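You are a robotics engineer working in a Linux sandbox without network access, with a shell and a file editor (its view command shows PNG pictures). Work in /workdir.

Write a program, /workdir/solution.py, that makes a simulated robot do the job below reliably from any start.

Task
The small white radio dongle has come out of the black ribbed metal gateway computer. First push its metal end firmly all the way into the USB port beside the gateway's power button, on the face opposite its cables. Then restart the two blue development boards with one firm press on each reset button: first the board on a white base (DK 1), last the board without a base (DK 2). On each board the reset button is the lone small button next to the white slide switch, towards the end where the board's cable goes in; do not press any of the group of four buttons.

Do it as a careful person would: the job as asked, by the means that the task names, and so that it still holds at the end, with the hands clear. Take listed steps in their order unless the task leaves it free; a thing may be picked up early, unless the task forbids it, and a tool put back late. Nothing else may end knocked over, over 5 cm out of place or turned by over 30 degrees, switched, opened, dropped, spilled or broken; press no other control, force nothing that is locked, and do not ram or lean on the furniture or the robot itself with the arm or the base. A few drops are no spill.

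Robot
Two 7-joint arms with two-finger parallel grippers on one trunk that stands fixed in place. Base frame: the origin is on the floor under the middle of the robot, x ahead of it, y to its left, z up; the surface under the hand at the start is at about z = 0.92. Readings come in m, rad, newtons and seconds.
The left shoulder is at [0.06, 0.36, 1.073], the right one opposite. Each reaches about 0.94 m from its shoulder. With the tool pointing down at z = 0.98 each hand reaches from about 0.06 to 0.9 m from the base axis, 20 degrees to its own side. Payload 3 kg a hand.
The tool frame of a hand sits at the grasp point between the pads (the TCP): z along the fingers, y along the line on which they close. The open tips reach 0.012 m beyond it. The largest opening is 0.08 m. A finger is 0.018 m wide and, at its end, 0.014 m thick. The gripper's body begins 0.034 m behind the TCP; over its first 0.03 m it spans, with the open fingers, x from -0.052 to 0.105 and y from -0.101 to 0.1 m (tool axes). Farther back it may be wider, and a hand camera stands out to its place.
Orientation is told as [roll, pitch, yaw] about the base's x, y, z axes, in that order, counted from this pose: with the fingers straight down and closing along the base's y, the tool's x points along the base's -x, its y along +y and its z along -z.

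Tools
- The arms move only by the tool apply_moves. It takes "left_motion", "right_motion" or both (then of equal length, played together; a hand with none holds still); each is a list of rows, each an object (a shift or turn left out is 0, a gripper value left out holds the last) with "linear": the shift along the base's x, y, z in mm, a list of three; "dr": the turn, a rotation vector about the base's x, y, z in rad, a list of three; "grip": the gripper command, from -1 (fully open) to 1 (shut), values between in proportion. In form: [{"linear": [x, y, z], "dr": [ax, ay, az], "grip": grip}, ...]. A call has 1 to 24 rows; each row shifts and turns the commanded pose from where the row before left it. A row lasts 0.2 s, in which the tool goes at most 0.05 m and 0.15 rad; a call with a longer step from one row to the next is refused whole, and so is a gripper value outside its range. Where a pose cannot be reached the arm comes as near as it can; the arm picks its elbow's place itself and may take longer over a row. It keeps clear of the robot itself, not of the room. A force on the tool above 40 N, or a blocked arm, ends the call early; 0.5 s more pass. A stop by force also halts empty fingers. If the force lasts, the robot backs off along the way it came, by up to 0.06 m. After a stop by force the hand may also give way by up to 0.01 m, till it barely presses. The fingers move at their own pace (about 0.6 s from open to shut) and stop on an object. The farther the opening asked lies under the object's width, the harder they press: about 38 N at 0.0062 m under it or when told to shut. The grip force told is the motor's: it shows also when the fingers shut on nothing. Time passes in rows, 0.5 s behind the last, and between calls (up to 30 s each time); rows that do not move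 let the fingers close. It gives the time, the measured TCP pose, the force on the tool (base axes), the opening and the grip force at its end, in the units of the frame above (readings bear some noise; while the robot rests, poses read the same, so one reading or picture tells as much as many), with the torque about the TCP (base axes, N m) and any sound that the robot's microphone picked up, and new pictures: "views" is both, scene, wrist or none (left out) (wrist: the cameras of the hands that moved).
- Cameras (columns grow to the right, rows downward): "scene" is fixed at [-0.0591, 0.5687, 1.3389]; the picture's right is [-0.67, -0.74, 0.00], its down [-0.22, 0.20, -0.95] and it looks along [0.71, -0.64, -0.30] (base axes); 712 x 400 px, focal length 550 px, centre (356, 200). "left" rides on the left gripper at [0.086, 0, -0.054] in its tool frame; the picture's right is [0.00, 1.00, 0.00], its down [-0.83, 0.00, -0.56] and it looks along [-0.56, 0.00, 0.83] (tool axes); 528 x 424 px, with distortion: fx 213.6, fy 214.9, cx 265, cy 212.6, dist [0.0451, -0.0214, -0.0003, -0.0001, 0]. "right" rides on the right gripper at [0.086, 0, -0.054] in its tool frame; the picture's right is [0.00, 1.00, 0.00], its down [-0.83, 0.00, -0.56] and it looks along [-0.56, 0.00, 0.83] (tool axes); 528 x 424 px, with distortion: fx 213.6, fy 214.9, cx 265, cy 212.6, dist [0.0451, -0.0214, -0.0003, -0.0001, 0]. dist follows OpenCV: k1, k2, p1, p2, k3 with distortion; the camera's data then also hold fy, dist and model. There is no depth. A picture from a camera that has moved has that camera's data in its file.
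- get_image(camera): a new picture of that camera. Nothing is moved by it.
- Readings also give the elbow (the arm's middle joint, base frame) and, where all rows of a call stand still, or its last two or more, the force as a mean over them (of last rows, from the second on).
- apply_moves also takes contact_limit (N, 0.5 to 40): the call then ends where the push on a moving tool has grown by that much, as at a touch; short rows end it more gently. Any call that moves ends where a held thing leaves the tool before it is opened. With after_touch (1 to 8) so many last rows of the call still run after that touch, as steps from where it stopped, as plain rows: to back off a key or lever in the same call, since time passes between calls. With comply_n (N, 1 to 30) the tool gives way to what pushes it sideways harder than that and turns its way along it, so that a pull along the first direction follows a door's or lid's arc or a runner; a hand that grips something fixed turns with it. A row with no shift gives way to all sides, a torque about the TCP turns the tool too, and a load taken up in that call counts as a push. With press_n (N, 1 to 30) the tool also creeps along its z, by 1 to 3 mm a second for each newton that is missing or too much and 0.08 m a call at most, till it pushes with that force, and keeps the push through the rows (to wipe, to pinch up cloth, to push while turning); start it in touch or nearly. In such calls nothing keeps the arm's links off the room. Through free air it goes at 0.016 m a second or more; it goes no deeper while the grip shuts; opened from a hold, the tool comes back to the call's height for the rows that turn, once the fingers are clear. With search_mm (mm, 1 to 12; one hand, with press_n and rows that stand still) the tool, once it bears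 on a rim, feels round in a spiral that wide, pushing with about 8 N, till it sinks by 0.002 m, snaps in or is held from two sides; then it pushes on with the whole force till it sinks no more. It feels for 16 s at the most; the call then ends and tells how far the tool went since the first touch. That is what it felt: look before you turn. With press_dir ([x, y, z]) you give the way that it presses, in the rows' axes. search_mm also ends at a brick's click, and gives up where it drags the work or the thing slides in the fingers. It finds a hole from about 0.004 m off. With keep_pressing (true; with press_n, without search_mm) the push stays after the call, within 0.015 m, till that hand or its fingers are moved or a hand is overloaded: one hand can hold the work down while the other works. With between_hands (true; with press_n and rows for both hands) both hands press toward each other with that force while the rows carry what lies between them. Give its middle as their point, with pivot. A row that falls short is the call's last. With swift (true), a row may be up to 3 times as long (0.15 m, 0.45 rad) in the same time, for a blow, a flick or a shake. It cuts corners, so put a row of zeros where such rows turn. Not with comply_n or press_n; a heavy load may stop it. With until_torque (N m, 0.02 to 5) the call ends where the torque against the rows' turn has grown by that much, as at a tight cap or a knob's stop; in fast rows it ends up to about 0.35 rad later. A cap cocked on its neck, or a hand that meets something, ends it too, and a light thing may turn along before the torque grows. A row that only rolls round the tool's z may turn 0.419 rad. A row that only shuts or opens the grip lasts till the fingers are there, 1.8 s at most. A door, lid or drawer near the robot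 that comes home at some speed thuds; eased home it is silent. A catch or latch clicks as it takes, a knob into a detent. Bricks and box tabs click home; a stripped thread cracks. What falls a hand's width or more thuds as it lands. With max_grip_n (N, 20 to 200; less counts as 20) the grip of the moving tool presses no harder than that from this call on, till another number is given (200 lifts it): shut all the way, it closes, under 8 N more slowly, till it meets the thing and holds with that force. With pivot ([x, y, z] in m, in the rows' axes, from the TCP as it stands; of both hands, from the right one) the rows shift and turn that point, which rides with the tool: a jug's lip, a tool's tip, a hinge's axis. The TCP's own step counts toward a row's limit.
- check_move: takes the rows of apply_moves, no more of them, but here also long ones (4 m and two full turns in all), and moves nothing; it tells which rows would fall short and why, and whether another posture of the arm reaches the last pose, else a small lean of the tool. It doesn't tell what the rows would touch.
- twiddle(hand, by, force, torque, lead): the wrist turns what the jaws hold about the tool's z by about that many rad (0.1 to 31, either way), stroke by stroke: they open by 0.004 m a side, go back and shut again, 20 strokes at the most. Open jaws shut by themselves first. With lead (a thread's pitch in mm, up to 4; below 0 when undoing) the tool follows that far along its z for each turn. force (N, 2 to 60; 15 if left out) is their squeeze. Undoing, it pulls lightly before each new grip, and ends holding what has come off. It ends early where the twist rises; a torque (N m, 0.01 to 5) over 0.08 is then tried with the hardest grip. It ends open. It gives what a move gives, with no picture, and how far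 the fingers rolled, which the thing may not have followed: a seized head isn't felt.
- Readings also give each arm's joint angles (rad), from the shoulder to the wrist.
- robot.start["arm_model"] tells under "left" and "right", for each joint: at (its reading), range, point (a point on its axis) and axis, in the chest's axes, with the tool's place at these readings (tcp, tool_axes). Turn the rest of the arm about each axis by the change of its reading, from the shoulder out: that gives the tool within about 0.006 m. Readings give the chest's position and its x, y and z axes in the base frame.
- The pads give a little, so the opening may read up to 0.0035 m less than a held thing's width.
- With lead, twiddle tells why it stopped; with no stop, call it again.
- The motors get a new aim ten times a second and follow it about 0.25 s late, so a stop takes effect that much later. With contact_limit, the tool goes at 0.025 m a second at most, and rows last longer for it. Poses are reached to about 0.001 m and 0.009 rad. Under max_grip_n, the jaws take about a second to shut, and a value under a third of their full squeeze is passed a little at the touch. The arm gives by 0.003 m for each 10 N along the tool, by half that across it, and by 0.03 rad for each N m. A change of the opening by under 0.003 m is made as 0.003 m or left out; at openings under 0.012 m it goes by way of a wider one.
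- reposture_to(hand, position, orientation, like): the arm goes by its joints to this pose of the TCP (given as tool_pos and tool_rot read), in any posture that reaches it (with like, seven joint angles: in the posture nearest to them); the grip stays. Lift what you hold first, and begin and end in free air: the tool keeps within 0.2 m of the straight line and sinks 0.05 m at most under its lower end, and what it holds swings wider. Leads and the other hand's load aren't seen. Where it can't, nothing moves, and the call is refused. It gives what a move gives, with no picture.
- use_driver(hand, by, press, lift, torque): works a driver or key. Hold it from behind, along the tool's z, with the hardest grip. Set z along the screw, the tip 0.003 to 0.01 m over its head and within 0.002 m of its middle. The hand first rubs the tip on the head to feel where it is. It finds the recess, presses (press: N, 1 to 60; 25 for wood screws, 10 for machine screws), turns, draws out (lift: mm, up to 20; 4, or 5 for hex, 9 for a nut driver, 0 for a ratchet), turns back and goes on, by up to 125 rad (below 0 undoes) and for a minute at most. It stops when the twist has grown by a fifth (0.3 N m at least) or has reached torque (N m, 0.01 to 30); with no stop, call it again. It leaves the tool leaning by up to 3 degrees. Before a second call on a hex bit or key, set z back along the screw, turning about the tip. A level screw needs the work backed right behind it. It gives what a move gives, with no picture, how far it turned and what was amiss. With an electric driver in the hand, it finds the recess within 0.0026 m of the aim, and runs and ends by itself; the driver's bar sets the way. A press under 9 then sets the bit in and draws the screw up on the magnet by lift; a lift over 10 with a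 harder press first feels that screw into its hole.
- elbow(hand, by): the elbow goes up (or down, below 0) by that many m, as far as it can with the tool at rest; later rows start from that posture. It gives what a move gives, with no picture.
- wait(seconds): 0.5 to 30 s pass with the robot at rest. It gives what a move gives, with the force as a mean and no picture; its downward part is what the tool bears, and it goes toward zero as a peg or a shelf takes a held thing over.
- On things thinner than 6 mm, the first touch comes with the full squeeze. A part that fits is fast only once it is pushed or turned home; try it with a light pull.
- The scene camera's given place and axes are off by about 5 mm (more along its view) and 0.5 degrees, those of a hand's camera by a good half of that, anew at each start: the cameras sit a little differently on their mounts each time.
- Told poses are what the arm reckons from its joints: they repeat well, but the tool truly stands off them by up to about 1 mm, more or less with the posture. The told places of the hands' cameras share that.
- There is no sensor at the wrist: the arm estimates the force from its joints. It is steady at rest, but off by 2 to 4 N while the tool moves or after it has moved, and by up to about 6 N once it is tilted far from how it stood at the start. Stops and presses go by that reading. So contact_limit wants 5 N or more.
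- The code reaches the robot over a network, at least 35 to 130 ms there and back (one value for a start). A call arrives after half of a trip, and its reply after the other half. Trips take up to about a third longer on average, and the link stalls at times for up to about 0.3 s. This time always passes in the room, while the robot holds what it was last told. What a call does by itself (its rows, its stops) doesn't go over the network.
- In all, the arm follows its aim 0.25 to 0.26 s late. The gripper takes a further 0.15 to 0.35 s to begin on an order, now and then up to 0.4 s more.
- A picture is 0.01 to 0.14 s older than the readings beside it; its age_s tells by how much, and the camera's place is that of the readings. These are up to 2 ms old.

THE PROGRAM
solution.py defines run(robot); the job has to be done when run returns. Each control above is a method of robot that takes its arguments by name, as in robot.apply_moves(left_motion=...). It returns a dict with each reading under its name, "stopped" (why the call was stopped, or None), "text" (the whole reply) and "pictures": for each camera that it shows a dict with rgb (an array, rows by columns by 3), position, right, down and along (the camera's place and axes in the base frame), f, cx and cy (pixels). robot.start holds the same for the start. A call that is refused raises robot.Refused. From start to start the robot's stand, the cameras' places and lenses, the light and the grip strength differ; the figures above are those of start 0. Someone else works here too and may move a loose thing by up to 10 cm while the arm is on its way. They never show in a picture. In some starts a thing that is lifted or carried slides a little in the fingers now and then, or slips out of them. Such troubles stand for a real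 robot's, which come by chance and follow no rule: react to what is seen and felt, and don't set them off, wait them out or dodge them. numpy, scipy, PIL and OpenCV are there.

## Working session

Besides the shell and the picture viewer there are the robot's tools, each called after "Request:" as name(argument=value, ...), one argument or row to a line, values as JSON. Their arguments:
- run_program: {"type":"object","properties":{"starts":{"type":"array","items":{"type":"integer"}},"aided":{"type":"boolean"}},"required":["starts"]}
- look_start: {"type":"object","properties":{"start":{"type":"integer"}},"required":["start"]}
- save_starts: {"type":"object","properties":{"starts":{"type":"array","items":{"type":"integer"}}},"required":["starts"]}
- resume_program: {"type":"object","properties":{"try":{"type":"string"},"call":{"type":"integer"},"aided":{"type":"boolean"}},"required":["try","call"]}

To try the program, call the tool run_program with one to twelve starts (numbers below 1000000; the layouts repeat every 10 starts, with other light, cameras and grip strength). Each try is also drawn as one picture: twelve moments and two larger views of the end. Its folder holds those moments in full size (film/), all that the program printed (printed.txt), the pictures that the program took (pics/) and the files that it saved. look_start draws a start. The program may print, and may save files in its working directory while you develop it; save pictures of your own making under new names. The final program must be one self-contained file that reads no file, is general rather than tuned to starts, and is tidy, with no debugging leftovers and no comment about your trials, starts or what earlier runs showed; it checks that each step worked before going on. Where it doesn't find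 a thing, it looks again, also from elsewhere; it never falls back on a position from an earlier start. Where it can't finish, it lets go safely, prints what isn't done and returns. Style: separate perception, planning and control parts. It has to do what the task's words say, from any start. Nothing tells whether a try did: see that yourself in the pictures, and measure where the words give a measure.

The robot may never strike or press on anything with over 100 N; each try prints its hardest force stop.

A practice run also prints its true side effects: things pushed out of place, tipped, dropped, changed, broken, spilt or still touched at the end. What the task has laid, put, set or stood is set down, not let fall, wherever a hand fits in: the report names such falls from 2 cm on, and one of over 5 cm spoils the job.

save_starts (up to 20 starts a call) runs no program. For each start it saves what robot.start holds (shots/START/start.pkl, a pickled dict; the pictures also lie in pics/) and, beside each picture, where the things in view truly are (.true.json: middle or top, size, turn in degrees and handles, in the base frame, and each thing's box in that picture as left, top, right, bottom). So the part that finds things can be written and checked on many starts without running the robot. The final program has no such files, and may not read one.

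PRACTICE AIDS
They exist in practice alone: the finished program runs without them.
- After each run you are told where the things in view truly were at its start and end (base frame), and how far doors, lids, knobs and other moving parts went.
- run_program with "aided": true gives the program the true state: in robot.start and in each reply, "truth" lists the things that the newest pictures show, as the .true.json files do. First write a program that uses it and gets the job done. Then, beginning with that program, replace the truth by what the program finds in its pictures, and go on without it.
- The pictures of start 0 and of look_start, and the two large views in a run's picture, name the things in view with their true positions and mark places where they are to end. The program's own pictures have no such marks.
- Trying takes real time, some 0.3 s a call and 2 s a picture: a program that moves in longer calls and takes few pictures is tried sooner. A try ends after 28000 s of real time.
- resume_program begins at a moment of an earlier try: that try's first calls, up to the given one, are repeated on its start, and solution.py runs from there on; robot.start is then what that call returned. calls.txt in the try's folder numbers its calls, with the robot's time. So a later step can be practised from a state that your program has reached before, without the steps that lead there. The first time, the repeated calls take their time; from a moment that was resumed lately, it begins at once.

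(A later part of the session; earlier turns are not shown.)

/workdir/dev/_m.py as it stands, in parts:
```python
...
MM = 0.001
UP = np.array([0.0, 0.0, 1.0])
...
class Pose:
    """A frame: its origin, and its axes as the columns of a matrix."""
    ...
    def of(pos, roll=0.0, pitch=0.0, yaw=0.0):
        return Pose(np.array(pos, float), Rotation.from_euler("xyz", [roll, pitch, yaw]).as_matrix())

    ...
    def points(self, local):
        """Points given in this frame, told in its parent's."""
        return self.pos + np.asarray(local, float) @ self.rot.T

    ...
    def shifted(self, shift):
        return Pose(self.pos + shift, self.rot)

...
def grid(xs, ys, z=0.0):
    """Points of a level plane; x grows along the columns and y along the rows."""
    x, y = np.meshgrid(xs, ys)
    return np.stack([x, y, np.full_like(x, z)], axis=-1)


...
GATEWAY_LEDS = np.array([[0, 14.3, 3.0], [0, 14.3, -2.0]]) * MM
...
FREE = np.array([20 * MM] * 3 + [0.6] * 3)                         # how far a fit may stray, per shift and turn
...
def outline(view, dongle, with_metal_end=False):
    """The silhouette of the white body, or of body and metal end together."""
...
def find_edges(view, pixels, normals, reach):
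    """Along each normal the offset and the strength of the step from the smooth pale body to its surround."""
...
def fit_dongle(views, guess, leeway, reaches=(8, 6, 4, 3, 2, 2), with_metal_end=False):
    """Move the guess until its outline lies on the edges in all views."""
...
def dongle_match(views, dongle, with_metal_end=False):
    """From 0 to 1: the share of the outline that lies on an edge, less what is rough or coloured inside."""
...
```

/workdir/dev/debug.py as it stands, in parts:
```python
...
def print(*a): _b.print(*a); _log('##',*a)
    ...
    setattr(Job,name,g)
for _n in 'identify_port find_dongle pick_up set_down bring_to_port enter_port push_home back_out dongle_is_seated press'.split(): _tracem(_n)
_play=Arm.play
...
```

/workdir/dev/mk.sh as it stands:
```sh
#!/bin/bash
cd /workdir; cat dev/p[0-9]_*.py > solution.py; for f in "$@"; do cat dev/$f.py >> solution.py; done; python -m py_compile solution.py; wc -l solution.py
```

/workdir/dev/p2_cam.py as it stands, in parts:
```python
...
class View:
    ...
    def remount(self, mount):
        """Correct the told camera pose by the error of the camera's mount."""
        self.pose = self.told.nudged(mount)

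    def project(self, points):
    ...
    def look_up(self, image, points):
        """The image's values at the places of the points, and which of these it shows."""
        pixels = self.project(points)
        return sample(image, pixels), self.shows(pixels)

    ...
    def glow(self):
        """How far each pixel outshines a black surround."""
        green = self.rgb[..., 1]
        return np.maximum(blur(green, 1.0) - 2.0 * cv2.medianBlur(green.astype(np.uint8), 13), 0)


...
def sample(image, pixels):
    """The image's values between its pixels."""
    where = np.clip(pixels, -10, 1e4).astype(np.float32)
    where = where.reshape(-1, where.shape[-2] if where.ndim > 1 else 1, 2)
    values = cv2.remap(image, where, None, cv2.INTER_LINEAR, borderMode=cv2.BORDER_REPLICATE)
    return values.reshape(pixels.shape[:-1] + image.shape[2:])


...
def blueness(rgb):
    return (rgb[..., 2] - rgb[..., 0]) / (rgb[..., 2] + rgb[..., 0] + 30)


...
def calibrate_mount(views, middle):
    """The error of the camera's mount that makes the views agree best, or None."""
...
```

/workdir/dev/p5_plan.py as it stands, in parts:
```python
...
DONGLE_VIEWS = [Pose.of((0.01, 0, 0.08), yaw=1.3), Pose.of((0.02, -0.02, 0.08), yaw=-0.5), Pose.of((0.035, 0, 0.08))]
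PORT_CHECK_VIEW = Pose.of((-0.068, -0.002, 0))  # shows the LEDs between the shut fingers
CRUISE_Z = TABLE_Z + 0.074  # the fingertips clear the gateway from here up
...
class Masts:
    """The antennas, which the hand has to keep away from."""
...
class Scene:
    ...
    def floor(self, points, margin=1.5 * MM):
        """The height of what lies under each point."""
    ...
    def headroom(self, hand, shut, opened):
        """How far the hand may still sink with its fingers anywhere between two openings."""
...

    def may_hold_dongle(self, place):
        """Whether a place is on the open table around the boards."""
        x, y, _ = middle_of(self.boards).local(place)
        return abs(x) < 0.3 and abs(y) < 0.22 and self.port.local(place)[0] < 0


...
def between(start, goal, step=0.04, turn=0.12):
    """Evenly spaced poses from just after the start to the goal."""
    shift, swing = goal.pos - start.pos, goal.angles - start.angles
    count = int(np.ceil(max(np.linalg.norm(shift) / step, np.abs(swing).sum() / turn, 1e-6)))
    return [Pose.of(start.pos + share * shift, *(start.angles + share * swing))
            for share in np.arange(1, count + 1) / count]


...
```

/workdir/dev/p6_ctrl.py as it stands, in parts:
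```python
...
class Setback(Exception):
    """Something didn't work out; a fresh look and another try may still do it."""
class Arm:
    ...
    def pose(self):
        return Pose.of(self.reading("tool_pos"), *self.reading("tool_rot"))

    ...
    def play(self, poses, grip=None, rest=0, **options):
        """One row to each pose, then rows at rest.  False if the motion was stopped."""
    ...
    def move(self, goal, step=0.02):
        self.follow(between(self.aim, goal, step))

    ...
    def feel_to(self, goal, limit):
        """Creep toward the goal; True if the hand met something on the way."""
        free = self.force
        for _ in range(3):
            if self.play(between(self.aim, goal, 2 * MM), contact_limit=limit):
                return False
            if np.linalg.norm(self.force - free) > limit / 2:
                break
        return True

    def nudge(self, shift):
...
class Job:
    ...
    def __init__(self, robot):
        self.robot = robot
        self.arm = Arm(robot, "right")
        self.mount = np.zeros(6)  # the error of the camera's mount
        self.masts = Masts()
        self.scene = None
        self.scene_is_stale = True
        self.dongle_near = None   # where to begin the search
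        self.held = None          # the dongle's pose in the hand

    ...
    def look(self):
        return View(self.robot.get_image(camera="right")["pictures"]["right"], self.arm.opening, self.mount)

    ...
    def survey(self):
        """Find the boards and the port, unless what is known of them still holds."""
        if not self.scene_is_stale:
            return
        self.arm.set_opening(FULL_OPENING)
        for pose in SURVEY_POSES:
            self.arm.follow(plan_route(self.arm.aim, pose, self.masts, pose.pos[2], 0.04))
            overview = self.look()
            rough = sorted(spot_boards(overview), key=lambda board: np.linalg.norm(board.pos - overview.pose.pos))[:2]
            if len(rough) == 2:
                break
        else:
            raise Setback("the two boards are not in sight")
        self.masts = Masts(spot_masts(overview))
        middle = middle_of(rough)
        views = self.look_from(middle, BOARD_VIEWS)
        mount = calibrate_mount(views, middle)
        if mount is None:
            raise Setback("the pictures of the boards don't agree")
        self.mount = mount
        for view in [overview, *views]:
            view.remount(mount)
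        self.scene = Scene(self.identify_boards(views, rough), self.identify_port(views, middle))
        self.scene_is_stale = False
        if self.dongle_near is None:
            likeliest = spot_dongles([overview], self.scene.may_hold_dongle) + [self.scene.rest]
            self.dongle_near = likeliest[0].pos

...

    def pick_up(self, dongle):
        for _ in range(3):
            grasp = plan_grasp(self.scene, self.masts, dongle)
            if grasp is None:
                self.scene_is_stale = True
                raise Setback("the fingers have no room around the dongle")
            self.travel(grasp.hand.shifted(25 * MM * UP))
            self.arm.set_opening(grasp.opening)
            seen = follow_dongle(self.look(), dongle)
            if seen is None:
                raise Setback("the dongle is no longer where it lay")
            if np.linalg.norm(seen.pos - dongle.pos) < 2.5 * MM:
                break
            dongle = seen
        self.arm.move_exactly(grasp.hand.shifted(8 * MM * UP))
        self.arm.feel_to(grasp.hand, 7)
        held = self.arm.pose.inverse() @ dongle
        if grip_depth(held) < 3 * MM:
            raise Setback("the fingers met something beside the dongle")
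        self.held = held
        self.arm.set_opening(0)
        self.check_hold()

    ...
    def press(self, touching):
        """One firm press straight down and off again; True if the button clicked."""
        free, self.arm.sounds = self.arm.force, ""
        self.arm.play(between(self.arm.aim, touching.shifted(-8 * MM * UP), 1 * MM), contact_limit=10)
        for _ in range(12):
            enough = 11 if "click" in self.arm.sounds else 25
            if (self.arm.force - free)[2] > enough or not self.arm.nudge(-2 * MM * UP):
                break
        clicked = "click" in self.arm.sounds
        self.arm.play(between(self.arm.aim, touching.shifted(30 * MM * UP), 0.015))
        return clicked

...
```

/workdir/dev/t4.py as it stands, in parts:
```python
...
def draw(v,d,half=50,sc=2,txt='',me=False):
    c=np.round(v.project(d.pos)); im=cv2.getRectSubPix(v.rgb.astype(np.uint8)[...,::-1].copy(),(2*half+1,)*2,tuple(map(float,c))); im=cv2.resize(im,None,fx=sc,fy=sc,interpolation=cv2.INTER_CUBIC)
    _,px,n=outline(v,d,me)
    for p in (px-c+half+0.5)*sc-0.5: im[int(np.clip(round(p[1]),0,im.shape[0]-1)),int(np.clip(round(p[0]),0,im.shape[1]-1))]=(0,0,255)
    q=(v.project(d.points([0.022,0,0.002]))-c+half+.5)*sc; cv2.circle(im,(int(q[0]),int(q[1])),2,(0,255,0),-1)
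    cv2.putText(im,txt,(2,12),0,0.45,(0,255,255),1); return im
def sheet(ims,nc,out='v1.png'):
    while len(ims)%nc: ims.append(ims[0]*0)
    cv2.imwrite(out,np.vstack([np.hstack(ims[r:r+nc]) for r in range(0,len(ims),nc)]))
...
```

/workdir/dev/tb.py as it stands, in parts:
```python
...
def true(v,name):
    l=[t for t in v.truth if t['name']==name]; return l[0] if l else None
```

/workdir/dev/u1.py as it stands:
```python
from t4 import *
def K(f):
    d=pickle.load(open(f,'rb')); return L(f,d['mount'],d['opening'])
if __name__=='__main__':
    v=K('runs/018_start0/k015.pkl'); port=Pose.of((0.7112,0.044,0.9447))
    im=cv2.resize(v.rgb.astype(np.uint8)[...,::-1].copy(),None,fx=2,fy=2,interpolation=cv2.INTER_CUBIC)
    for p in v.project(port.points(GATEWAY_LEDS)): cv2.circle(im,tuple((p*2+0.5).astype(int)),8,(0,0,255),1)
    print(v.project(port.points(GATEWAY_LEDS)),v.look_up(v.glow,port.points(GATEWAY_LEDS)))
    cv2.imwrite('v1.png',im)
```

Request:
resume_program(
  try="019_start0",
  call=74,
)

```text
start 0: the program ran to its end; ended at 112 s after 20 calls; force stops 0; side effects: none; picture: runs/020_start0/film.png
truly, at the start (base frame, m): radio dongle middle [0.431, 0.05, 0.924], turned -90.0 degrees; gateway front port middle [0.712, 0.044, 0.944], turned -90.0 degrees; antenna middle [0.593, 0.27, 1.052], turned -90.0 degrees; antenna middle [0.593, 0.321, 1.052], turned -90.0 degrees; antenna middle [0.592, 0.218, 1.053], turned -90.0 degrees; antenna middle [0.643, 0.269, 1.052], turned -90.0 degrees; antenna middle [0.644, 0.321, 1.053], turned -90.0 degrees; pack 02 battery plug middle [0.572, 0.428, 1.032], turned -179.0 degrees; antenna middle [0.592, 0.167, 1.052], turned -90.0 degrees; antenna middle [0.643, 0.218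, 1.052], turned -90.0 degrees; battery lead middle [0.564, 0.418, 0.997]; antenna middle [0.642, 0.166, 1.053], turned -90.0 degrees; laptop lid middle [0.736, -0.425, 1.07], turned to 113.5 degrees (shut 0.0, open 135.0); laptop escape key middle [0.636, -0.255, 0.948], slid to -0.0 (shut 0.0, open 0.002); sensor node middle [0.573, 0.27, 0.94], turned -90.0 degrees; sensor node middle [0.574, 0.321, 0.94], turned -90.0 degrees
truly, at the end (base frame, m): radio dongle middle [0.696, 0.046, 0.944], turned -91.0 degrees; left board reset button middle [0.565, 0.081, 0.934], slid to -0.0 (shut 0.0, open 0.001); right board reset button middle [0.561, -0.004, 0.927], slid to -0.0 (shut 0.0, open 0.001); left board send button middle [0.522, 0.079, 0.934], slid to -0.0 (shut 0.0, open 0.001); left board second button middle [0.522, 0.069, 0.934], slid to -0.0 (shut 0.0, open 0.001); left board third button middle [0.533, 0.08, 0.934], slid to -0.0 (shut 0.0, open 0.001); left board fourth button middle [0.534, 0.07, 0.934], slid to -0.0 (shut 0.0, open 0.001); left board switch middle [0.552, 0.081, 0.936], slid to 0.005 (shut 0.0, open 0.005); development board middle [0.574, 0.056, 0.929], turned -88.0 degrees; right board send button middle [0.517, -0.003, 0.927], slid to -0.0 (shut 0.0, open 0.001); right board third button middle [0.529, -0.003, 0.927], slid to -0.0 (shut 0.0, open 0.001); right board switch middle [0.547, -0.003, 0.929], slid to 0.005 (shut 0.0, open 0.005); right board second button middle [0.516, -0.013, 0.927], slid to -0.0 (shut 0.0, open 0.001); right board fourth button middle [0.528, -0.013, 0.927], slid to -0.0 (shut 0.0, open 0.001); sensor node middle [0.572, 0.167, 0.94], turned -90.0 degrees; development board middle [0.568, -0.03,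 0.926], turned -91.0 degrees
truly, parts that move: laptop lid turns from 0 (shut) to 135 (open) degrees: 113.5 at the start, 113.5 to 113.5 on the way, 113.5 at the end; laptop escape key slides from 0 (shut) to 2 (open) mm: -0 at the start, -0 to -0 on the way, -0 at the end; laptop refresh key slides from 0 (shut) to 2 (open) mm: -0 at the start, -0 to -0 on the way, -0 at the end; laptop space key slides from 0 (shut) to 2 (open) mm: -0 at the start, -0 to -0 on the way, -0 at the end; laptop enter key slides from 0 (shut) to 2 (open) mm: -0 at the start, -0 to -0 on the way, -0 at the end; left board reset button slides from 0 (shut) to 1 (open) mm: -0 at the start, -0 to -0 on the way, -0 at the end; right board reset button slides from 0 (shut) to 1 (open) mm: -0 at the start, -0 to -0 on the way, -0 at the end; left board send button slides from 0 (shut) to 1 (open) mm: -0 at the start, -0 to -0 on the way, -0 at the end
start 0.9551 [ 0.4 -0.2 -0.7] None 
5 0.9504 [ 1.9 -0.3  0.4] None 
5.75 0.9496 [1.4 0.1 0.1] None 
6.5 0.9483 [ 0.8  0.5 -0.1] None 
7.25 0.9477 [0.3 0.4 0.3] None 
8.0 0.9465 [ 0.4 -0.5  1.9] None heard: click
8.75 0.9464 [ 0.  -0.5  2.6] None 
9.5 0.9462 [-0.6 -1.   4.4] None 
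10.25 0.9462 [-0.7 -1.   4.3] None 
11.0 0.9461 [-1.4 -1.7  6.1] None 
11.75 0.9462 [-2.5 -2.5  8. ] None 
12.5 0.946 [-3.4 -3.3  9.9] None 
13.25 0.946 [-3.3 -3.1  9.8] None 
14.0 0.9459 [-4.2 -4.  11.6] None 
up 0.9462 [-2.9 -2.7  8.5] None 
up 0.9466 [-0.7 -1.   3.6] None 
up 0.9476 [ 0.1 -0.6  0.2] None 
up 0.95 [-0.2  0.7 -1.1] None 
top 0.9546 [ 1.3  1.1 -0.5] None 
one stroke 0.946 [-5.6 -3.5 12.3] None heard: click
top 0.9542 [-0.4 -0.6 -0.5] None
```

```bash
cd /workdir; cat > dev/ed.py <<'E'
def sub(f,a,b):
    f='/workdir/dev/'+f; s=open(f).read(); assert s.count(a)==1,(f,s.count(a),a); open(f,'w').write(s.replace(a,b))
E
cd dev; python - <<'E'
from ed import sub
sub('p6_ctrl.py','''        """One firm press straight down and off again; True if the button clicked."""
        free, self.arm.sounds = self.arm.force, ""
        self.arm.play(between(self.arm.aim, touching.shifted(-8 * MM * UP), 1 * MM), contact_limit=10)
''','''        """One firm press straight down and off again; True if the button clicked.

        It goes without a contact stop, after which the hand would give way and the button be pressed twice.
        """
        free, self.arm.sounds = self.arm.force, ""
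        self.arm.play(between(self.arm.aim, touching.shifted(-4 * MM * UP), 1.5 * MM), rest=2)
''')
sub('p6_ctrl.py','''        self.arm.feel_to(grasp.hand, 7)
        held =''','''        if not self.heights_are_felt and self.scene.is_on_mat(dongle):
            rise = self.feel_heights(grasp)
            dongle, grasp.hand = dongle.shifted(rise), grasp.hand.shifted(rise)
        self.arm.feel_to(grasp.hand, 7)
        held =''')
sub('p6_ctrl.py','''    def pick_up(self, dongle):''','''    def feel_heights(self, grasp):
        """Touch the mat with the fingertips and correct what the camera had wrong; gives the correction."""
        touched = self.arm.feel_to(grasp.hand.shifted(-6 * MM * UP), 6)
        rise = self.scene.headroom(self.arm.pose, grasp.opening, grasp.opening) * UP
        self.arm.move(self.arm.pose.shifted(3 * MM * UP))
        if not touched or np.linalg.norm(rise) > 4 * MM:
            return np.zeros(3)
        self.mount = self.mount + np.r_[rise @ self.look().told.rot, 0, 0, 0]
        self.scene = Scene([board.shifted(rise) for board in self.scene.boards], self.scene.port.shifted(rise))
        self.heights_are_felt = True
        return rise

    def pick_up(self, dongle):''')
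sub('p6_ctrl.py','''        self.masts = Masts()
''','''        self.heights_are_felt = False
        self.masts = Masts()
''')
sub('p6_ctrl.py','''        mount = calibrate_mount(views, middle)
        if mount is None:
            raise Setback("the pictures of the boards don't agree")
        self.mount = mount
        for view in [overview, *views]:
            view.remount(mount)
''','''        if not self.heights_are_felt:
            mount = calibrate_mount(views, middle)
            if mount is None:
                raise Setback("the pictures of the boards don't agree")
            self.mount = mount
            for view in [overview, *views]:
                view.remount(mount)
''')
sub('p5_plan.py','''    def may_hold_dongle(self, place):''','''    def is_on_mat(self, dongle):
        """Whether the dongle lies flat on the mat, with bare mat for the fingers around it."""
        around = dongle.points(grid(np.linspace(-20, 20, 9), np.linspace(-40, 40, 17)).reshape(-1, 3) * MM)
        return dongle.pos[2] < self.mat_z + 7.5 * MM and self.floor(around).max() <= self.mat_z

    def may_hold_dongle(self, place):''')
sub('debug.py',"identify_port find_dongle","identify_port find_dongle feel_heights")
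E
cd ..; dev/mk.sh debug
cat > dev/sum.sh <<'E'
#!/bin/bash
# short digest of a debug log
for d in "$@"; do echo "== $d"; grep -h "##\|calibrate\|locate_board\|<< \|locate_dongle\|plan_grasp\|in_hand\|follow_port\|heard\|held thing\|stopped" $d/log.txt | grep -v "Done: park" | cut -c1-130; done
E
chmod +x dev/sum.sh
```

```text
1360 solution.py
```

Request:
run_program(
  starts=[2,3,4],
  aided=true,
)

```text
start 2: the program ran to its end; ended at 193 s after 152 calls; force stops 0; side effects: none; picture: runs/021_start2/film.png
truly, at the start (base frame, m): radio dongle middle [0.381, -0.05, 0.924], turned -90.0 degrees; antenna middle [0.543, 0.17, 1.052], turned -90.0 degrees; antenna middle [0.542, 0.118, 1.053], turned -90.0 degrees; antenna middle [0.593, 0.169, 1.052], turned -90.0 degrees; antenna middle [0.593, 0.118, 1.052], turned -90.0 degrees; antenna middle [0.543, 0.221, 1.052], turned -90.0 degrees; antenna middle [0.594, 0.221, 1.053], turned -90.0 degrees; antenna middle [0.542, 0.067, 1.052], turned -90.0 degrees; antenna middle [0.592, 0.066, 1.053], turned -90.0 degrees; battery lead middle [0.623, 0.113, 0.964]; pack 02 battery plug middle [0.522, 0.328, 1.032], turned -179.0 degrees; battery lead middle [0.629, 0.16, 0.958]; pack 08 battery plug middle [0.619, 0.155, 0.954], turned 172.0 degrees; battery lead middle [0.62, 0.241, 0.96]; battery lead middle [0.514, 0.318, 0.997]; sensor node middle [0.574, 0.169, 0.94], turned -90.0 degrees
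truly, at the end (base frame, m): radio dongle middle [0.642, -0.056, 0.944], turned -90.0 degrees; antenna middle [0.542, 0.067, 1.052], turned -90.0 degrees; antenna middle [0.542, 0.118, 1.053], turned -90.0 degrees; antenna middle [0.592, 0.066, 1.053], turned -90.0 degrees; antenna middle [0.593, 0.118, 1.052], turned -90.0 degrees; development board middle [0.524, -0.043, 0.929], turned -88.0 degrees; antenna middle [0.543, 0.17, 1.052], turned -90.0 degrees; pack 02 battery plug middle [0.522, 0.328, 1.032], turned -179.0 degrees; pack 01 battery plug middle [0.504, 0.4, 0.99], turned -174.0 degrees; development board middle [0.518, -0.129, 0.926], turned -92.0 degrees; sensor node middle [0.522, 0.067, 0.94], turned -90.0 degrees; ribbon cable connector middle [0.468, -0.184, 0.923], turned -35.0 degrees; antenna middle [0.593, 0.169, 1.052], turned -90.0 degrees; ribbon cable middle [0.516, -0.178, 0.922]; board plug middle [0.606, -0.036, 0.932], turned 92.0 degrees; battery lead middle [0.514, 0.318, 0.997]
truly, parts that move: laptop escape key slides from 0 (shut) to 2 (open) mm: -0 at the start, -0 to -0 on the way, -0 at the end; laptop lid turns from 0 (shut) to 135 (open) degrees: 113.5 at the start, 113.5 to 113.5 on the way, 113.5 at the end; laptop refresh key slides from 0 (shut) to 2 (open) mm: -0 at the start, -0 to -0 on the way, -0 at the end; gateway power button slides from 0 (shut) to 2 (open) mm: -0 at the start, -0 to -0 on the way, -0 at the end; left board reset button slides from 0 (shut) to 1 (open) mm: -0 at the start, -0 to 0.8 on the way, -0 at the end; right board reset button slides from 0 (shut) to 1 (open) mm: -0 at the start, -0 to 0.8 on the way, -0 at the end; right board switch slides from 0 (shut) to 5 (open) mm: 5 at the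 start, 5 to 5 on the way, 5 at the end; right board third button slides from 0 (shut) to 1 (open) mm: -0 at the start, -0 to -0 on the way, -0 at the end
Done: park the left hand.
Setback: the right arm was stopped in row 13 (right hand): the held thing left the tool; the commanded pose is now the measured one.
Setback: the dongle has to be laid down and taken anew.
Setback: the right arm was stopped in row 11 (right hand): the held thing left the tool; the commanded pose is now the measured one.
Done: plug the dongle into the gateway.
Done: restart DK 1.
Done: restart DK 2.

start 3: the program ran to its end; ended at 406 s after 309 calls; force stops 0; side effects: none; picture: runs/021_start3/film.png
truly, at the start (base frame, m): radio dongle middle [0.381, 0.0, 0.924], turned -90.0 degrees; left board reset button middle [0.515, 0.028, 0.934], slid to -0.0 (shut 0.0, open 0.001); antenna middle [0.594, 0.271, 1.053], turned -90.0 degrees; antenna middle [0.593, 0.219, 1.052], turned -90.0 degrees; antenna middle [0.543, 0.271, 1.052], turned -90.0 degrees; antenna middle [0.543, 0.22, 1.052], turned -90.0 degrees; antenna middle [0.593, 0.168, 1.052], turned -90.0 degrees; antenna middle [0.542, 0.168, 1.053], turned -90.0 degrees; antenna middle [0.592, 0.116, 1.053], turned -90.0 degrees; pack 02 battery plug middle [0.522, 0.378, 1.032], turned -179.0 degrees; antenna middle [0.542, 0.117, 1.052], turned -90.0 degrees; battery lead middle [0.621, 0.291, 0.96]; battery lead middle [0.629, 0.21, 0.958]; battery lead middle [0.623, 0.163, 0.964]; battery lead middle [0.514, 0.368, 0.997]; battery pack middle [0.68, 0.262, 0.949], turned -90.0 degrees
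truly, at the end (base frame, m): radio dongle middle [0.642, -0.006, 0.944], turned -90.0 degrees; left board reset button middle [0.514, 0.032, 0.934], slid to -0.0 (shut 0.0, open 0.001); antenna middle [0.542, 0.117, 1.052], turned -90.0 degrees; left board second button middle [0.471, 0.019, 0.934], slid to -0.0 (shut 0.0, open 0.001); pack 02 battery plug middle [0.522, 0.378, 1.032], turned -179.0 degrees; left board send button middle [0.47, 0.029, 0.934], slid to -0.0 (shut 0.0, open 0.001); left board fourth button middle [0.483, 0.02, 0.934], slid to -0.0 (shut 0.0, open 0.001); left board third button middle [0.482, 0.03, 0.934], slid to -0.0 (shut 0.0, open 0.001); antenna middle [0.592, 0.116, 1.053], turned -90.0 degrees; left board switch middle [0.501, 0.031, 0.936], slid to 0.005 (shut 0.0, open 0.005); antenna middle [0.542, 0.168, 1.053], turned -90.0 degrees; ribbon cable connector middle [0.468, -0.134, 0.923], turned -35.0 degrees; development board middle [0.524, 0.007, 0.929], turned -87.0 degrees; development board middle [0.518, -0.079, 0.926], turned -92.0 degrees; pack 01 battery plug middle [0.504, 0.45, 0.99], turned -174.0 degrees; ribbon cable middle [0.516, -0.128, 0.922]
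truly, parts that move: left board reset button slides from 0 (shut) to 1 (open) mm: -0 at the start, -0 to 0.8 on the way, -0 at the end; laptop escape key slides from 0 (shut) to 2 (open) mm: -0 at the start, -0 to -0 on the way, -0 at the end; laptop refresh key slides from 0 (shut) to 2 (open) mm: -0 at the start, -0 to -0 on the way, -0 at the end; left board second button slides from 0 (shut) to 1 (open) mm: -0 at the start, -0 to -0 on the way, -0 at the end; left board send button slides from 0 (shut) to 1 (open) mm: -0 at the start, -0 to -0 on the way, -0 at the end; left board fourth button slides from 0 (shut) to 1 (open) mm: -0 at the start, -0 to -0 on the way, -0 at the end; left board third button slides from 0 (shut) to 1 (open) mm: -0 at the start, -0 to -0 on the way, -0 at the end; left board switch slides from 0 (shut) to 5 (open) mm: 5 at the start, 5 to 5 on the way, 5 at the end
Done: park the left hand.
Setback: the gateway is no longer where it stood.
Setback: the gateway is no longer where it stood.
Setback: the gateway is no longer where it stood.
Setback: the gateway is no longer where it stood.
Done: plug the dongle into the gateway.
Done: restart DK 1.
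Done: restart DK 2.

start 4: the program ran to its end; ended at 110 s after 90 calls; force stops 0; side effects: none; picture: runs/021_start4/film.png
truly, at the start (base frame, m): radio dongle middle [0.431, 0.05, 0.924], turned -90.0 degrees; gateway front port middle [0.712, 0.044, 0.944], turned -90.0 degrees; antenna middle [0.593, 0.27, 1.052], turned -90.0 degrees; antenna middle [0.592, 0.218, 1.053], turned -90.0 degrees; antenna middle [0.593, 0.321, 1.052], turned -90.0 degrees; antenna middle [0.592, 0.167, 1.052], turned -90.0 degrees; antenna middle [0.643, 0.269, 1.052], turned -90.0 degrees; antenna middle [0.643, 0.218, 1.052], turned -90.0 degrees; antenna middle [0.644, 0.321, 1.053], turned -90.0 degrees; antenna middle [0.642, 0.166, 1.053], turned -90.0 degrees; laptop escape key middle [0.635, -0.255, 0.948], slid to -0.0 (shut 0.0, open 0.002); laptop lid middle [0.736, -0.426, 1.07], turned to 113.5 degrees (shut 0.0, open 135.0); pack 02 battery plug middle [0.572, 0.428, 1.032], turned -179.0 degrees; laptop network plug middle [0.701, -0.266, 0.936], turned 90.0 degrees; laptop refresh key middle [0.636, -0.345, 0.948], slid to -0.0 (shut 0.0, open 0.002); battery lead middle [0.564, 0.418, 0.997]
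truly, at the end (base frame, m): radio dongle middle [0.692, 0.044, 0.944], turned -90.0 degrees; pack 02 battery plug middle [0.572, 0.428, 1.032], turned -179.0 degrees; ribbon cable connector middle [0.518, -0.084, 0.923], turned -35.0 degrees; development board middle [0.568, -0.029, 0.926], turned -92.0 degrees; ribbon cable middle [0.566, -0.078, 0.922]; antenna middle [0.592, 0.167, 1.052], turned -90.0 degrees; battery lead middle [0.564, 0.418, 0.997]; pack 01 battery plug middle [0.554, 0.5, 0.99], turned -174.0 degrees; antenna middle [0.593, 0.321, 1.052], turned -90.0 degrees; development board middle [0.574, 0.057, 0.929], turned -87.0 degrees; ribbon cable connector middle [0.614, -0.082, 0.923], turned -65.0 degrees; antistatic bag middle [0.607, -0.172, 0.929], turned -90.0 degrees; antenna middle [0.642, 0.166, 1.053], turned -90.0 degrees; antenna middle [0.593, 0.27, 1.052], turned -90.0 degrees; battery lead middle [0.554, 0.472, 0.956]; antenna middle [0.592, 0.218, 1.053], turned -90.0 degrees
truly, parts that move: laptop escape key slides from 0 (shut) to 2 (open) mm: -0 at the start, -0 to -0 on the way, -0 at the end; laptop lid turns from 0 (shut) to 135 (open) degrees: 113.5 at the start, 113.5 to 113.5 on the way, 113.5 at the end; laptop refresh key slides from 0 (shut) to 2 (open) mm: -0 at the start, -0 to -0 on the way, -0 at the end; laptop space key slides from 0 (shut) to 2 (open) mm: -0 at the start, -0 to -0 on the way, -0 at the end; right board second button slides from 0 (shut) to 1 (open) mm: -0 at the start, -0 to -0 on the way, -0 at the end; right board send button slides from 0 (shut) to 1 (open) mm: -0 at the start, -0 to -0 on the way, -0 at the end; right board fourth button slides from 0 (shut) to 1 (open) mm: -0 at the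 start, -0 to -0 on the way, -0 at the end; right board third button slides from 0 (shut) to 1 (open) mm: -0 at the start, -0 to -0 on the way, -0 at the end
Done: park the left hand.
Done: plug the dongle into the gateway.
Done: restart DK 1.
Done: restart DK 2.
```

```bash
cd /workdir; dev/sum.sh runs/021_start2 runs/021_start3 runs/021_start4
```

```text
== runs/021_start2
  > calibrate_mount [ 0.4  1.7  2.7  1.4  3.2 -2.7]
  > locate_board <[522.6 -47.3 931.5] [ 0.   0.  -1.5]>
  > locate_board <[ 518.6 -129.9  925.5] [ 0.   0.  -1.5]>
<< identify_port <[661.9 -55.3 945.2] [0.  0.  0.1]>
  > locate_dongle <[381.3 -48.9 925.5] [-0.1  0.1 -0. ]>
  > plan_grasp <[384.3 -48.9 934.4] [ 0.   0.1 -0. ]> open 39 merit 10.3
<< feel_heights [-0.  -0.  -0.8]
 57.3 [594.8 -58.2 964.3] [-0.  0. -0.] F[-0.6 -0.6  0.5] w0.0 g30  the held thing left the tool; the 
## Setback: the right arm was stopped in row 13 (right hand): the held thing left the tool; the commanded pose is now the measured
  > locate_dongle <[551.7 -49.2 940.8] [-17.4   3.2   6.2]>
  > plan_grasp <[551.7 -49.2 951. ] [ 0.   0.  96.2]> open 70 merit 7.2
## Setback: the dongle has to be laid down and taken anew.
  > locate_dongle <[396.  -85.2 924.7] [0. 0. 1.]>
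  > plan_grasp <[399.  -85.1 933.7] [0. 0. 1.]> open 39 merit 10.3
119.5 [566.2 -61.4 964. ] [0. 0. 0.] F[-1.  -0.9 -0.3] w0.0 g29  the held thing left the tool; the 
## Setback: the right arm was stopped in row 11 (right hand): the held thing left the tool; the commanded pose is now the measured
  > locate_dongle <[506.8 -68.9 943.9] [-0.9  0.9 -2.9]>
  > plan_grasp <[509.9 -69.1 952.8] [ 0.   0.9 -2.9]> open 39 merit 10.2
  > follow_port <[662.  -55.6 944.6] [0.  0.  0.1]>
  > locate_in_hand <[-3.1  0.5 -9.5] [-0.1 -0.2  0. ]>
<< enter_port True
157.3 [643.4 -55.7 952.8] [ 0.  0. -0.] F[-15.8  -6.1  15. ] w18.0 g39  heard: snap
<< push_home True
<< dongle_is_seated True
## Done: plug the dongle into the gateway.
177.6 [470.  -18.7 945.6] [-1.  0. 92.] F[-2.7 -3.4 11.8] w79.6 g0  heard: click
<< press True
## Done: restart DK 1.
186.8 [ 466.  -102.2  939. ] [-1. -0. 89.] F[-1.3 -1.5  7.4] w79.7 g0  heard: click
<< press True
## Done: restart DK 2.
== runs/021_start3
  > calibrate_mount [-0.5 -0.1  4.1  0.2  0.3 -9.3]
  > locate_board <[518.9 -80.8 927. ] [ 0.   0.  -1.8]>
  > locate_board <[523.    1.1 934. ] [ 0.   0.  -0.8]>
<< identify_port <[662.   -6.4 945.7] [0.  0.  0.1]>
  > locate_dongle <[381.4  -0.6 926.9] [0.  0.1 0.2]>
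  > plan_grasp <[384.4  -0.6 935.9] [0.  0.1 0.2]> open 39 merit 10.3
<< feel_heights [0. 0. 0.]
  > follow_port None
## Setback: the gateway is no longer where it stood.
  > calibrate_mount [ -1.1  -0.4   2.9   0.1   4.1 -13.5]
  > locate_board <[518.6 -80.7 927. ] [ 0.   0.  -1.5]>
  > locate_board <[521.9   1.3 934. ] [ 0.   0.  -0.8]>
<< identify_port <[661.7  -5.9 945.7] [0.  0.  0.4]>
  > locate_dongle None
  > locate_dongle None
  > locate_dongle <[396.2 -36.7 926.9] [0.  0.1 0.4]>
  > plan_grasp <[399.3 -36.7 935.9] [0.  0.1 0.4]> open 39 merit 10.3
<< feel_heights [0. 0. 0.]
  > follow_port None
## Setback: the gateway is no longer where it stood.
  > calibrate_mount [-0.6 -0.1  4.1  4.4 -2.5 -6.7]
  > locate_board <[518.5 -81.1 926. ] [ 0.   0.  -1.8]>
  > locate_board <[522.6   0.9 932.5] [ 0.  0. -2.]>
<< identify_port <[662.2  -6.7 944.3] [ 0.  0. -0.]>
  > locate_dongle None
  > locate_dongle None
  > locate_dongle <[395.6 -38.  925.9] [-0.   0.1  0.3]>
  > plan_grasp <[398.7 -38.  934.9] [0.  0.1 0.3]> open 39 merit 10.3
<< feel_heights [-0.  -0.  -1.5]
  > follow_port None
## Setback: the gateway is no longer where it stood.
  > locate_board <[518.7 -81.4 923.5] [ 0.  0. -2.]>
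  > locate_board <[522.5   0.8 930.5] [ 0.   0.  -1.8]>
<< identify_port <[662.8  -6.6 943. ] [ 0.  0. -0.]>
  > locate_dongle <[396.2 -36.3 923.5] [ 0.   0.  -0.1]>
  > plan_grasp <[399.2 -36.3 932.5] [ 0.   0.  -0.1]> open 39 merit 10.3
  > follow_port None
## Setback: the gateway is no longer where it stood.
  > locate_board <[518.4 -81.1 924. ] [ 0.   0.  -1.9]>
  > locate_board <[522.1   0.8 930.5] [ 0.  0. -2.]>
<< identify_port <[661.7  -6.9 943.5] [ 0.  0. -0.]>
  > locate_dongle <[396.6 -36.3 923.9] [0.  0.1 0.2]>
  > plan_grasp <[399.6 -36.3 932.9] [0.  0.1 0.2]> open 39 merit 10.3
  > follow_port <[661.7  -6.7 943.6] [ 0.  0. -0.]>
  > locate_in_hand <[-4.8 -0.9 -7.7] [0.1 1.2 0.1]>
<< enter_port True
364.1 [645.   -5.6 951.9] [-0. -0.  0.] F[-18.   -5.7  15.8] w18.3 g29  heard: snap
<< push_home True
<< dongle_is_seated True
## Done: plug the dongle into the gateway.
385.6 [470.1  28.9 945.9] [-1.  0. 93.] F[-3.5 -2.6  8. ] w79.5 g0  heard: click
<< press True
## Done: restart DK 1.
397.8 [467.5 -53.6 938.9] [-1. -0. 89.] F[-4.1 -2.5  8. ] w79.5 g0  heard: click
<< press True
## Done: restart DK 2.
== runs/021_start4
  > calibrate_mount [-3.2 -1.3  7.4 -1.4  1.  -3.8]
  > locate_board <[567.4 -30.4 925. ] [ 0.   0.  -1.5]>
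  > locate_board <[571.4  51.6 931.5] [ 0.   0.  -1.5]>
<< identify_port <[710.6  44.  944.6] [0.  0.  0.1]>
  > locate_dongle <[430.   50.  924.9] [-0.   0.1  0.1]>
  > plan_grasp <[433.   50.  933.9] [0.  0.1 0.1]> open 39 merit 10.3
<< feel_heights [-0. -0. -0.]
  > follow_port <[710.7  43.8 944.6] [0.  0.  0.1]>
  > locate_in_hand <[-3.3 -0.4 -7.8] [-0.1  0.9  0.3]>
<< enter_port True
 68.8 [693.4  44.2 952.9] [-0. -0. -0.] F[-13.4  -4.1  11.5] w18.3 g24  heard: snap
<< push_home True
<< dongle_is_seated True
## Done: plug the dongle into the gateway.
 90.0 [519.4  79.7 946.3] [-0.  0. 93.] F[-1.1 -0.7  6.3] w79.0 g0  heard: click
<< press True
## Done: restart DK 1.
101.1 [514.8  -4.1 939.4] [-0. -0. 88.] F[-2.2 -0.6  5.1] w79.2 g0  heard: click
<< press True
## Done: restart DK 2.
```

```bash
cd /workdir; grep -B1 "follow_port\|locate_dongle None" runs/021_start3/log.txt | cut -c1-100; grep -A5 ">> feel_h" runs/021_start3/log.txt | cut -c1-130;  grep "spot_dongles" runs/021_start3/log.txt | cut -c1-200
cat > dev/u3.py <<'E'
from u1 import *
import re
run='runs/021_start3'; ims=[]
for l in open(run+'/log.txt'):
    m=re.match(r'  pic (k\d+)',l)
    if m: p=m.group(1)
    if 'follow_port' in l:
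        v=K(f'{run}/{p}.pkl'); port=Pose.of((0.6615,-0.0065,0.9445)); px=v.project(port.points(GATEWAY_LEDS))
        print(p,px,v.look_up(v.glow,port.points(GATEWAY_LEDS)),v.glow[325:360,270:300].max())
        im=cv2.resize(v.rgb.astype(np.uint8)[270:400,200:330,::-1].copy(),None,fx=2,fy=2,interpolation=cv2.INTER_CUBIC)
        for q in px: cv2.circle(im,tuple(((q-[200,270])*2+0.5).astype(int)),8,(0,0,255),1)
        ims.append(im)
sheet(ims,5)
E
cd dev; python u3.py
```

```text
  pic k015 ([0.59, -0.008, 0.956], 0.0, 90)
  > follow_port None
--
  pic k029 ([0.396, -0.036, 0.924], 0.0, 90)
  > locate_dongle None
--
  pic k032 ([0.396, -0.036, 0.924], 0.0, 90)
  > locate_dongle None
--
  pic k039 ([0.59, -0.009, 0.955], 0.0, 90)
  > follow_port None
--
  pic k053 ([0.395, -0.037, 0.924], 1.0, 90)
  > locate_dongle None
--
  pic k056 ([0.395, -0.037, 0.924], 1.0, 90)
  > locate_dongle None
--
  pic k064 ([0.591, -0.009, 0.954], -1.0, 90)
  > follow_port None
--
  pic k080 ([0.591, -0.009, 0.956], 0.0, 90)
  > follow_port None
--
  pic k096 ([0.59, -0.01, 0.955], 0.0, 90)
  > follow_port <[661.7  -6.7 943.6] [ 0.  0. -0.]>
>> feel_heights
 49.8 [384.4  -1.2 932.2] [-0.  0.  0.] F[-0.9 -0.4 -0.4] w38.9 g0  the force on the tool changed by  
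 51.0 [384.3  -0.8 932.2] [-0.  0.  0.] F[-1.2 -0.4 -0.5] w38.9 g0  the force on the tool changed by  
 52.0 [384.4  -0.6 932.3] [-0.  0.  0.] F[-2.5 -1.7  4.3] w38.6 g0  
 52.8 [384.5  -0.7 935.3] [-0.  0.  0.] F[-0.5  0.1  0.6] w38.9 g0  
<< feel_heights [0. 0. 0.]
--
>> feel_heights
138.3 [399.9 -36.6 932.3] [0. 0. 0.] F[-0.8 -0.8  0.8] w38.3 g0  the force on the tool changed by  
139.3 [399.8 -36.5 932.2] [ 0. -0.  0.] F[ 1.1 -1.2  4. ] w38.6 g0  
140.1 [399.1 -36.8 935.4] [0. 0. 0.] F[ 0.  -0.4 -0.7] w38.3 g0  
<< feel_heights [0. 0. 0.]
140.9 [399.2 -36.8 935.4] [0. 0. 0.] F[-0.1 -0.4 -0.6] w38.3 g0  
--
>> feel_heights
225.6 [398.5 -38.4 932.3] [-0.  0.  1.] F[-1.5 -0.1  0.5] w38.3 g0  the force on the tool changed by  
226.7 [398.5 -38.  932.5] [0. 0. 1.] F[-1.2 -0.1  0. ] w38.3 g0  the force on the tool changed by  
227.8 [399.  -38.5 932.3] [-0.  0.  1.] F[-1.9  0.  -0.4] w38.3 g0  the force on the tool changed by  
228.6 [399.  -38.6 935.6] [-0.  0.  1.] F[-1.3 -0.7 -0.7] w38.3 g0  
  pic k063 ([0.395, -0.037, 0.924], 1.0, 90)
  > spot_dongles [<[381.6  -0.2 927.9] [ 4.4 -6.1 -0.7]> <[556.9  12.8 914.9] [ 6.1 38.4  8. ]> <[540.9 -71.  924.3] [ 5.9 42.3 -9.5]>]
  > spot_dongles [<[382.3  -0.3 926.2] [7.8 2.5 0.4]> <[578.9 122.8 931.7] [ 6.  22.9 57.5]> <[ 598.  -158.6  930.3] [ -1.5 -16.3  16.4]> <[285.4 145.6 931.1] [-6.4 10.  80.9]> <[643.4 127.2 929.4] [-
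  > spot_dongles [<[572.1 174.2 935.8] [-0.3 -6.9 96.9]> <[575.1 126.6 936.5] [ 1.8 16.8  9.7]> <[396.6 -36.6 927.6] [2.4 6.7 1.3]> <[301.9 174.8 924.8] [ 0.5 -5.3 93. ]> <[296.7 102.6 948.1] [ 0.5  8
  > spot_dongles [<[396.  -36.6 928.1] [-0.2  7.6  1.8]> <[296.1 102.  949.8] [-6.  20.8 81.6]> <[578.4 130.7 937.6] [-0.1 -1.2  8.7]> <[301.8 172.2 924.6] [ 3.3 -5.  95.5]> <[340.2 136.  928. ] [14.5
  > spot_dongles [<[571.5 171.  936. ] [  0.2  10.1 -77.8]> <[570.7 120.9 938.3] [ 4.9 21.5 12.7]> <[394.9 -38.6 928.1] [8.3 7.2 1.4]> <[303.3 171.3 925.8] [-3.4 -1.3 89.2]> <[298.  105.  944.3] [ 2. 
  > spot_dongles [<[395.2 -38.5 927.3] [7.9 6.5 1.5]> <[299.8 108.  941.6] [  0.3 -12.8 -91.9]> <[578.2 125.  937.3] [0.2 0.4 5.6]> <[345.  177.4 931.3] [ -1.7 -12.7  95.3]> <[305.2 175.2 918.7] [ 2.9
  > spot_dongles [<[395.4 -36.4 925.4] [7.5 4.7 0.8]> <[576.8 122.4 937.3] [0.4 0.1 4. ]> <[304.3 175.8 920.2] [-1.3  5.8 89.2]> <[297.9 105.  945.7] [ 1.3 11.  90.8]> <[339.9 149.6 930.7] [11.1 25.7 
  > spot_dongles [<[396.2 -36.9 923.7] [6.5 2.  0.4]> <[576.  120.1 936.4] [-4.3  4.2 -5.2]> <[303.2 171.5 921.4] [-0.3  7.1 89.5]> <[342.  184.1 935.4] [  3.3  -4.  -90.5]> <[296.6  97.3 949.1] [ 0.7
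k015 [[289.01 340.27]
 [288.33 332.43]] (array([88.59,  0.  ]), array([ True,  True])) 125.00546264648438
k039 [[288.27 340.88]
 [287.61 333.11]] (array([19.17,  0.  ]), array([ True,  True])) 129.9934539794922
k064 [[292.61 350.16]
 [291.82 341.73]] (array([59.12,  0.11]), array([ True,  True])) 133.86178588867188
k080 [[292.57 348.88]
 [291.74 340.49]] (array([84.69,  4.86]), array([ True,  True])) 125.20936584472656
k096 [[293.24 351.32]
 [292.47 342.88]] (array([94.04, 42.62]), array([ True,  True])) 125.32443237304688
```

View /workdir/v1.png

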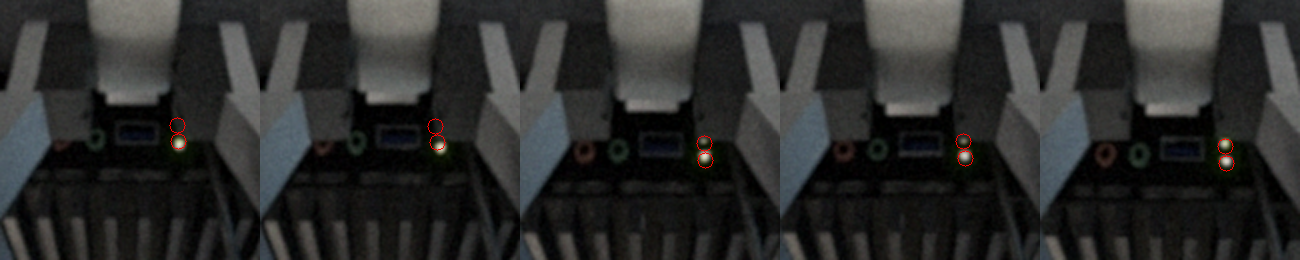

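```bash
cd /workdir/dev; python - <<'E'
from ed import sub
sub('p5_plan.py','Pose.of((-0.068, -0.002, 0))','Pose.of((-0.098, 0, 0))')
sub('p6_ctrl.py','''        free = self.force
        for _ in range(3):
            if self.play(between(self.aim, goal, 2 * MM), contact_limit=limit):
                return False
            if np.linalg.norm(self.force - free) > limit / 2:
                break
        return True
''','''        for _ in range(4):  # the force reading jumps at times, so a touch has to be felt twice at one spot
            before = self.pose.pos
            if self.play(between(self.aim, goal, 2 * MM), contact_limit=limit):
                return False
            if np.linalg.norm(self.pose.pos - before) < 1 * MM:
                break
        return True
''')
sub('p6_ctrl.py','grasp.hand.shifted(-6 * MM * UP), 6)','grasp.hand.shifted(-11 * MM * UP), 6)')
sub('p6_ctrl.py','np.linalg.norm(rise) > 4 * MM','np.linalg.norm(rise) > 6 * MM')
E
ls ../shots | wc -l; ls ../shots/3; cat > u4.py <<'E'
from u1 import *
run='runs/021_start3'
V=[K(f'{run}/k{i:03d}.pkl') for i in (25,26)]; T=true(V[0],'radio dongle'); print(T['centre'])
d=fit_dongle(V,Pose.of(T['centre']),FREE)
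ims=[]
for v in V+[K(f'{run}/k{i:03d}.pkl') for i in (33,34,35,36,37)]:
    _, pixels, normals = outline(v, d); offset, strength = find_edges(v, pixels, normals, 2)
    middle, core = pixels.mean(axis=0), pixels - 3.5 * normals
    inner = middle + (core - middle) * np.array([0.4, 0.7, 1.0])[:, None, None]
    print(round(dongle_match([v],d),2),'edge',np.mean(strength*(abs(offset)<1)).round(2),'rough',np.mean(sample(v.roughness,inner)>0.04).round(2),'col',np.mean(abs(blueness(sample(v.rgb,inner)))>0.12).round(2),'lev',sample(v.rgb,inner).mean().round(),'medrough',np.median(v.roughness).round(3))
    ims.append(draw(v,d,40,2))
sheet(ims,7)
E
python u4.py
```

```text
20
pics
start.pkl
[0.396, -0.036, 0.924]
0.8 edge 0.98 rough 0.17 col 0.0 lev 158.0 medrough 0.02
0.76 edge 0.94 rough 0.17 col 0.0 lev 186.0 medrough 0.021
0.82 edge 0.98 rough 0.16 col 0.0 lev 174.0 medrough 0.019
0.65 edge 0.83 rough 0.18 col 0.0 lev 184.0 medrough 0.021
0.41 edge 0.55 rough 0.14 col 0.0 lev 153.0 medrough 0.018
0.7 edge 0.83 rough 0.14 col 0.0 lev 163.0 medrough 0.017
0.88 edge 0.96 rough 0.08 col 0.0 lev 195.0 medrough 0.017
```

View /workdir/v1.png

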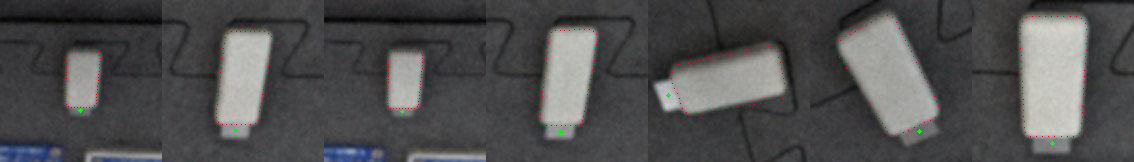

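Request:
save_starts(
  starts=[20,21,22,23,24,25,26,27,28,29,30,31,32,33,34,35,36,37,38,39],
)

```text
shots/20: start.pkl, pics/000_scene.true.json, pics/000_right.true.json, pics/000_left.true.json
shots/21: start.pkl, pics/000_scene.true.json, pics/000_right.true.json, pics/000_left.true.json
shots/22: start.pkl, pics/000_scene.true.json, pics/000_right.true.json, pics/000_left.true.json
shots/23: start.pkl, pics/000_scene.true.json, pics/000_right.true.json, pics/000_left.true.json
shots/24: start.pkl, pics/000_scene.true.json, pics/000_right.true.json, pics/000_left.true.json
shots/25: start.pkl, pics/000_scene.true.json, pics/000_right.true.json, pics/000_left.true.json
shots/26: start.pkl, pics/000_scene.true.json, pics/000_right.true.json, pics/000_left.true.json
shots/27: start.pkl, pics/000_scene.true.json, pics/000_right.true.json, pics/000_left.true.json
shots/28: start.pkl, pics/000_scene.true.json, pics/000_right.true.json, pics/000_left.true.json
shots/29: start.pkl, pics/000_scene.true.json, pics/000_right.true.json, pics/000_left.true.json
shots/30: start.pkl, pics/000_scene.true.json, pics/000_right.true.json, pics/000_left.true.json
shots/31: start.pkl, pics/000_scene.true.json, pics/000_right.true.json, pics/000_left.true.json
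shots/32: start.pkl, pics/000_scene.true.json, pics/000_right.true.json, pics/000_left.true.json
shots/33: start.pkl, pics/000_scene.true.json, pics/000_right.true.json, pics/000_left.true.json
shots/34: start.pkl, pics/000_scene.true.json, pics/000_right.true.json, pics/000_left.true.json
shots/35: start.pkl, pics/000_scene.true.json, pics/000_right.true.json, pics/000_left.true.json
shots/36: start.pkl, pics/000_scene.true.json, pics/000_right.true.json, pics/000_left.true.json
shots/37: start.pkl, pics/000_scene.true.json, pics/000_right.true.json, pics/000_left.true.json
shots/38: start.pkl, pics/000_scene.true.json, pics/000_right.true.json, pics/000_left.true.json
shots/39: start.pkl, pics/000_scene.true.json, pics/000_right.true.json, pics/000_left.true.json
```

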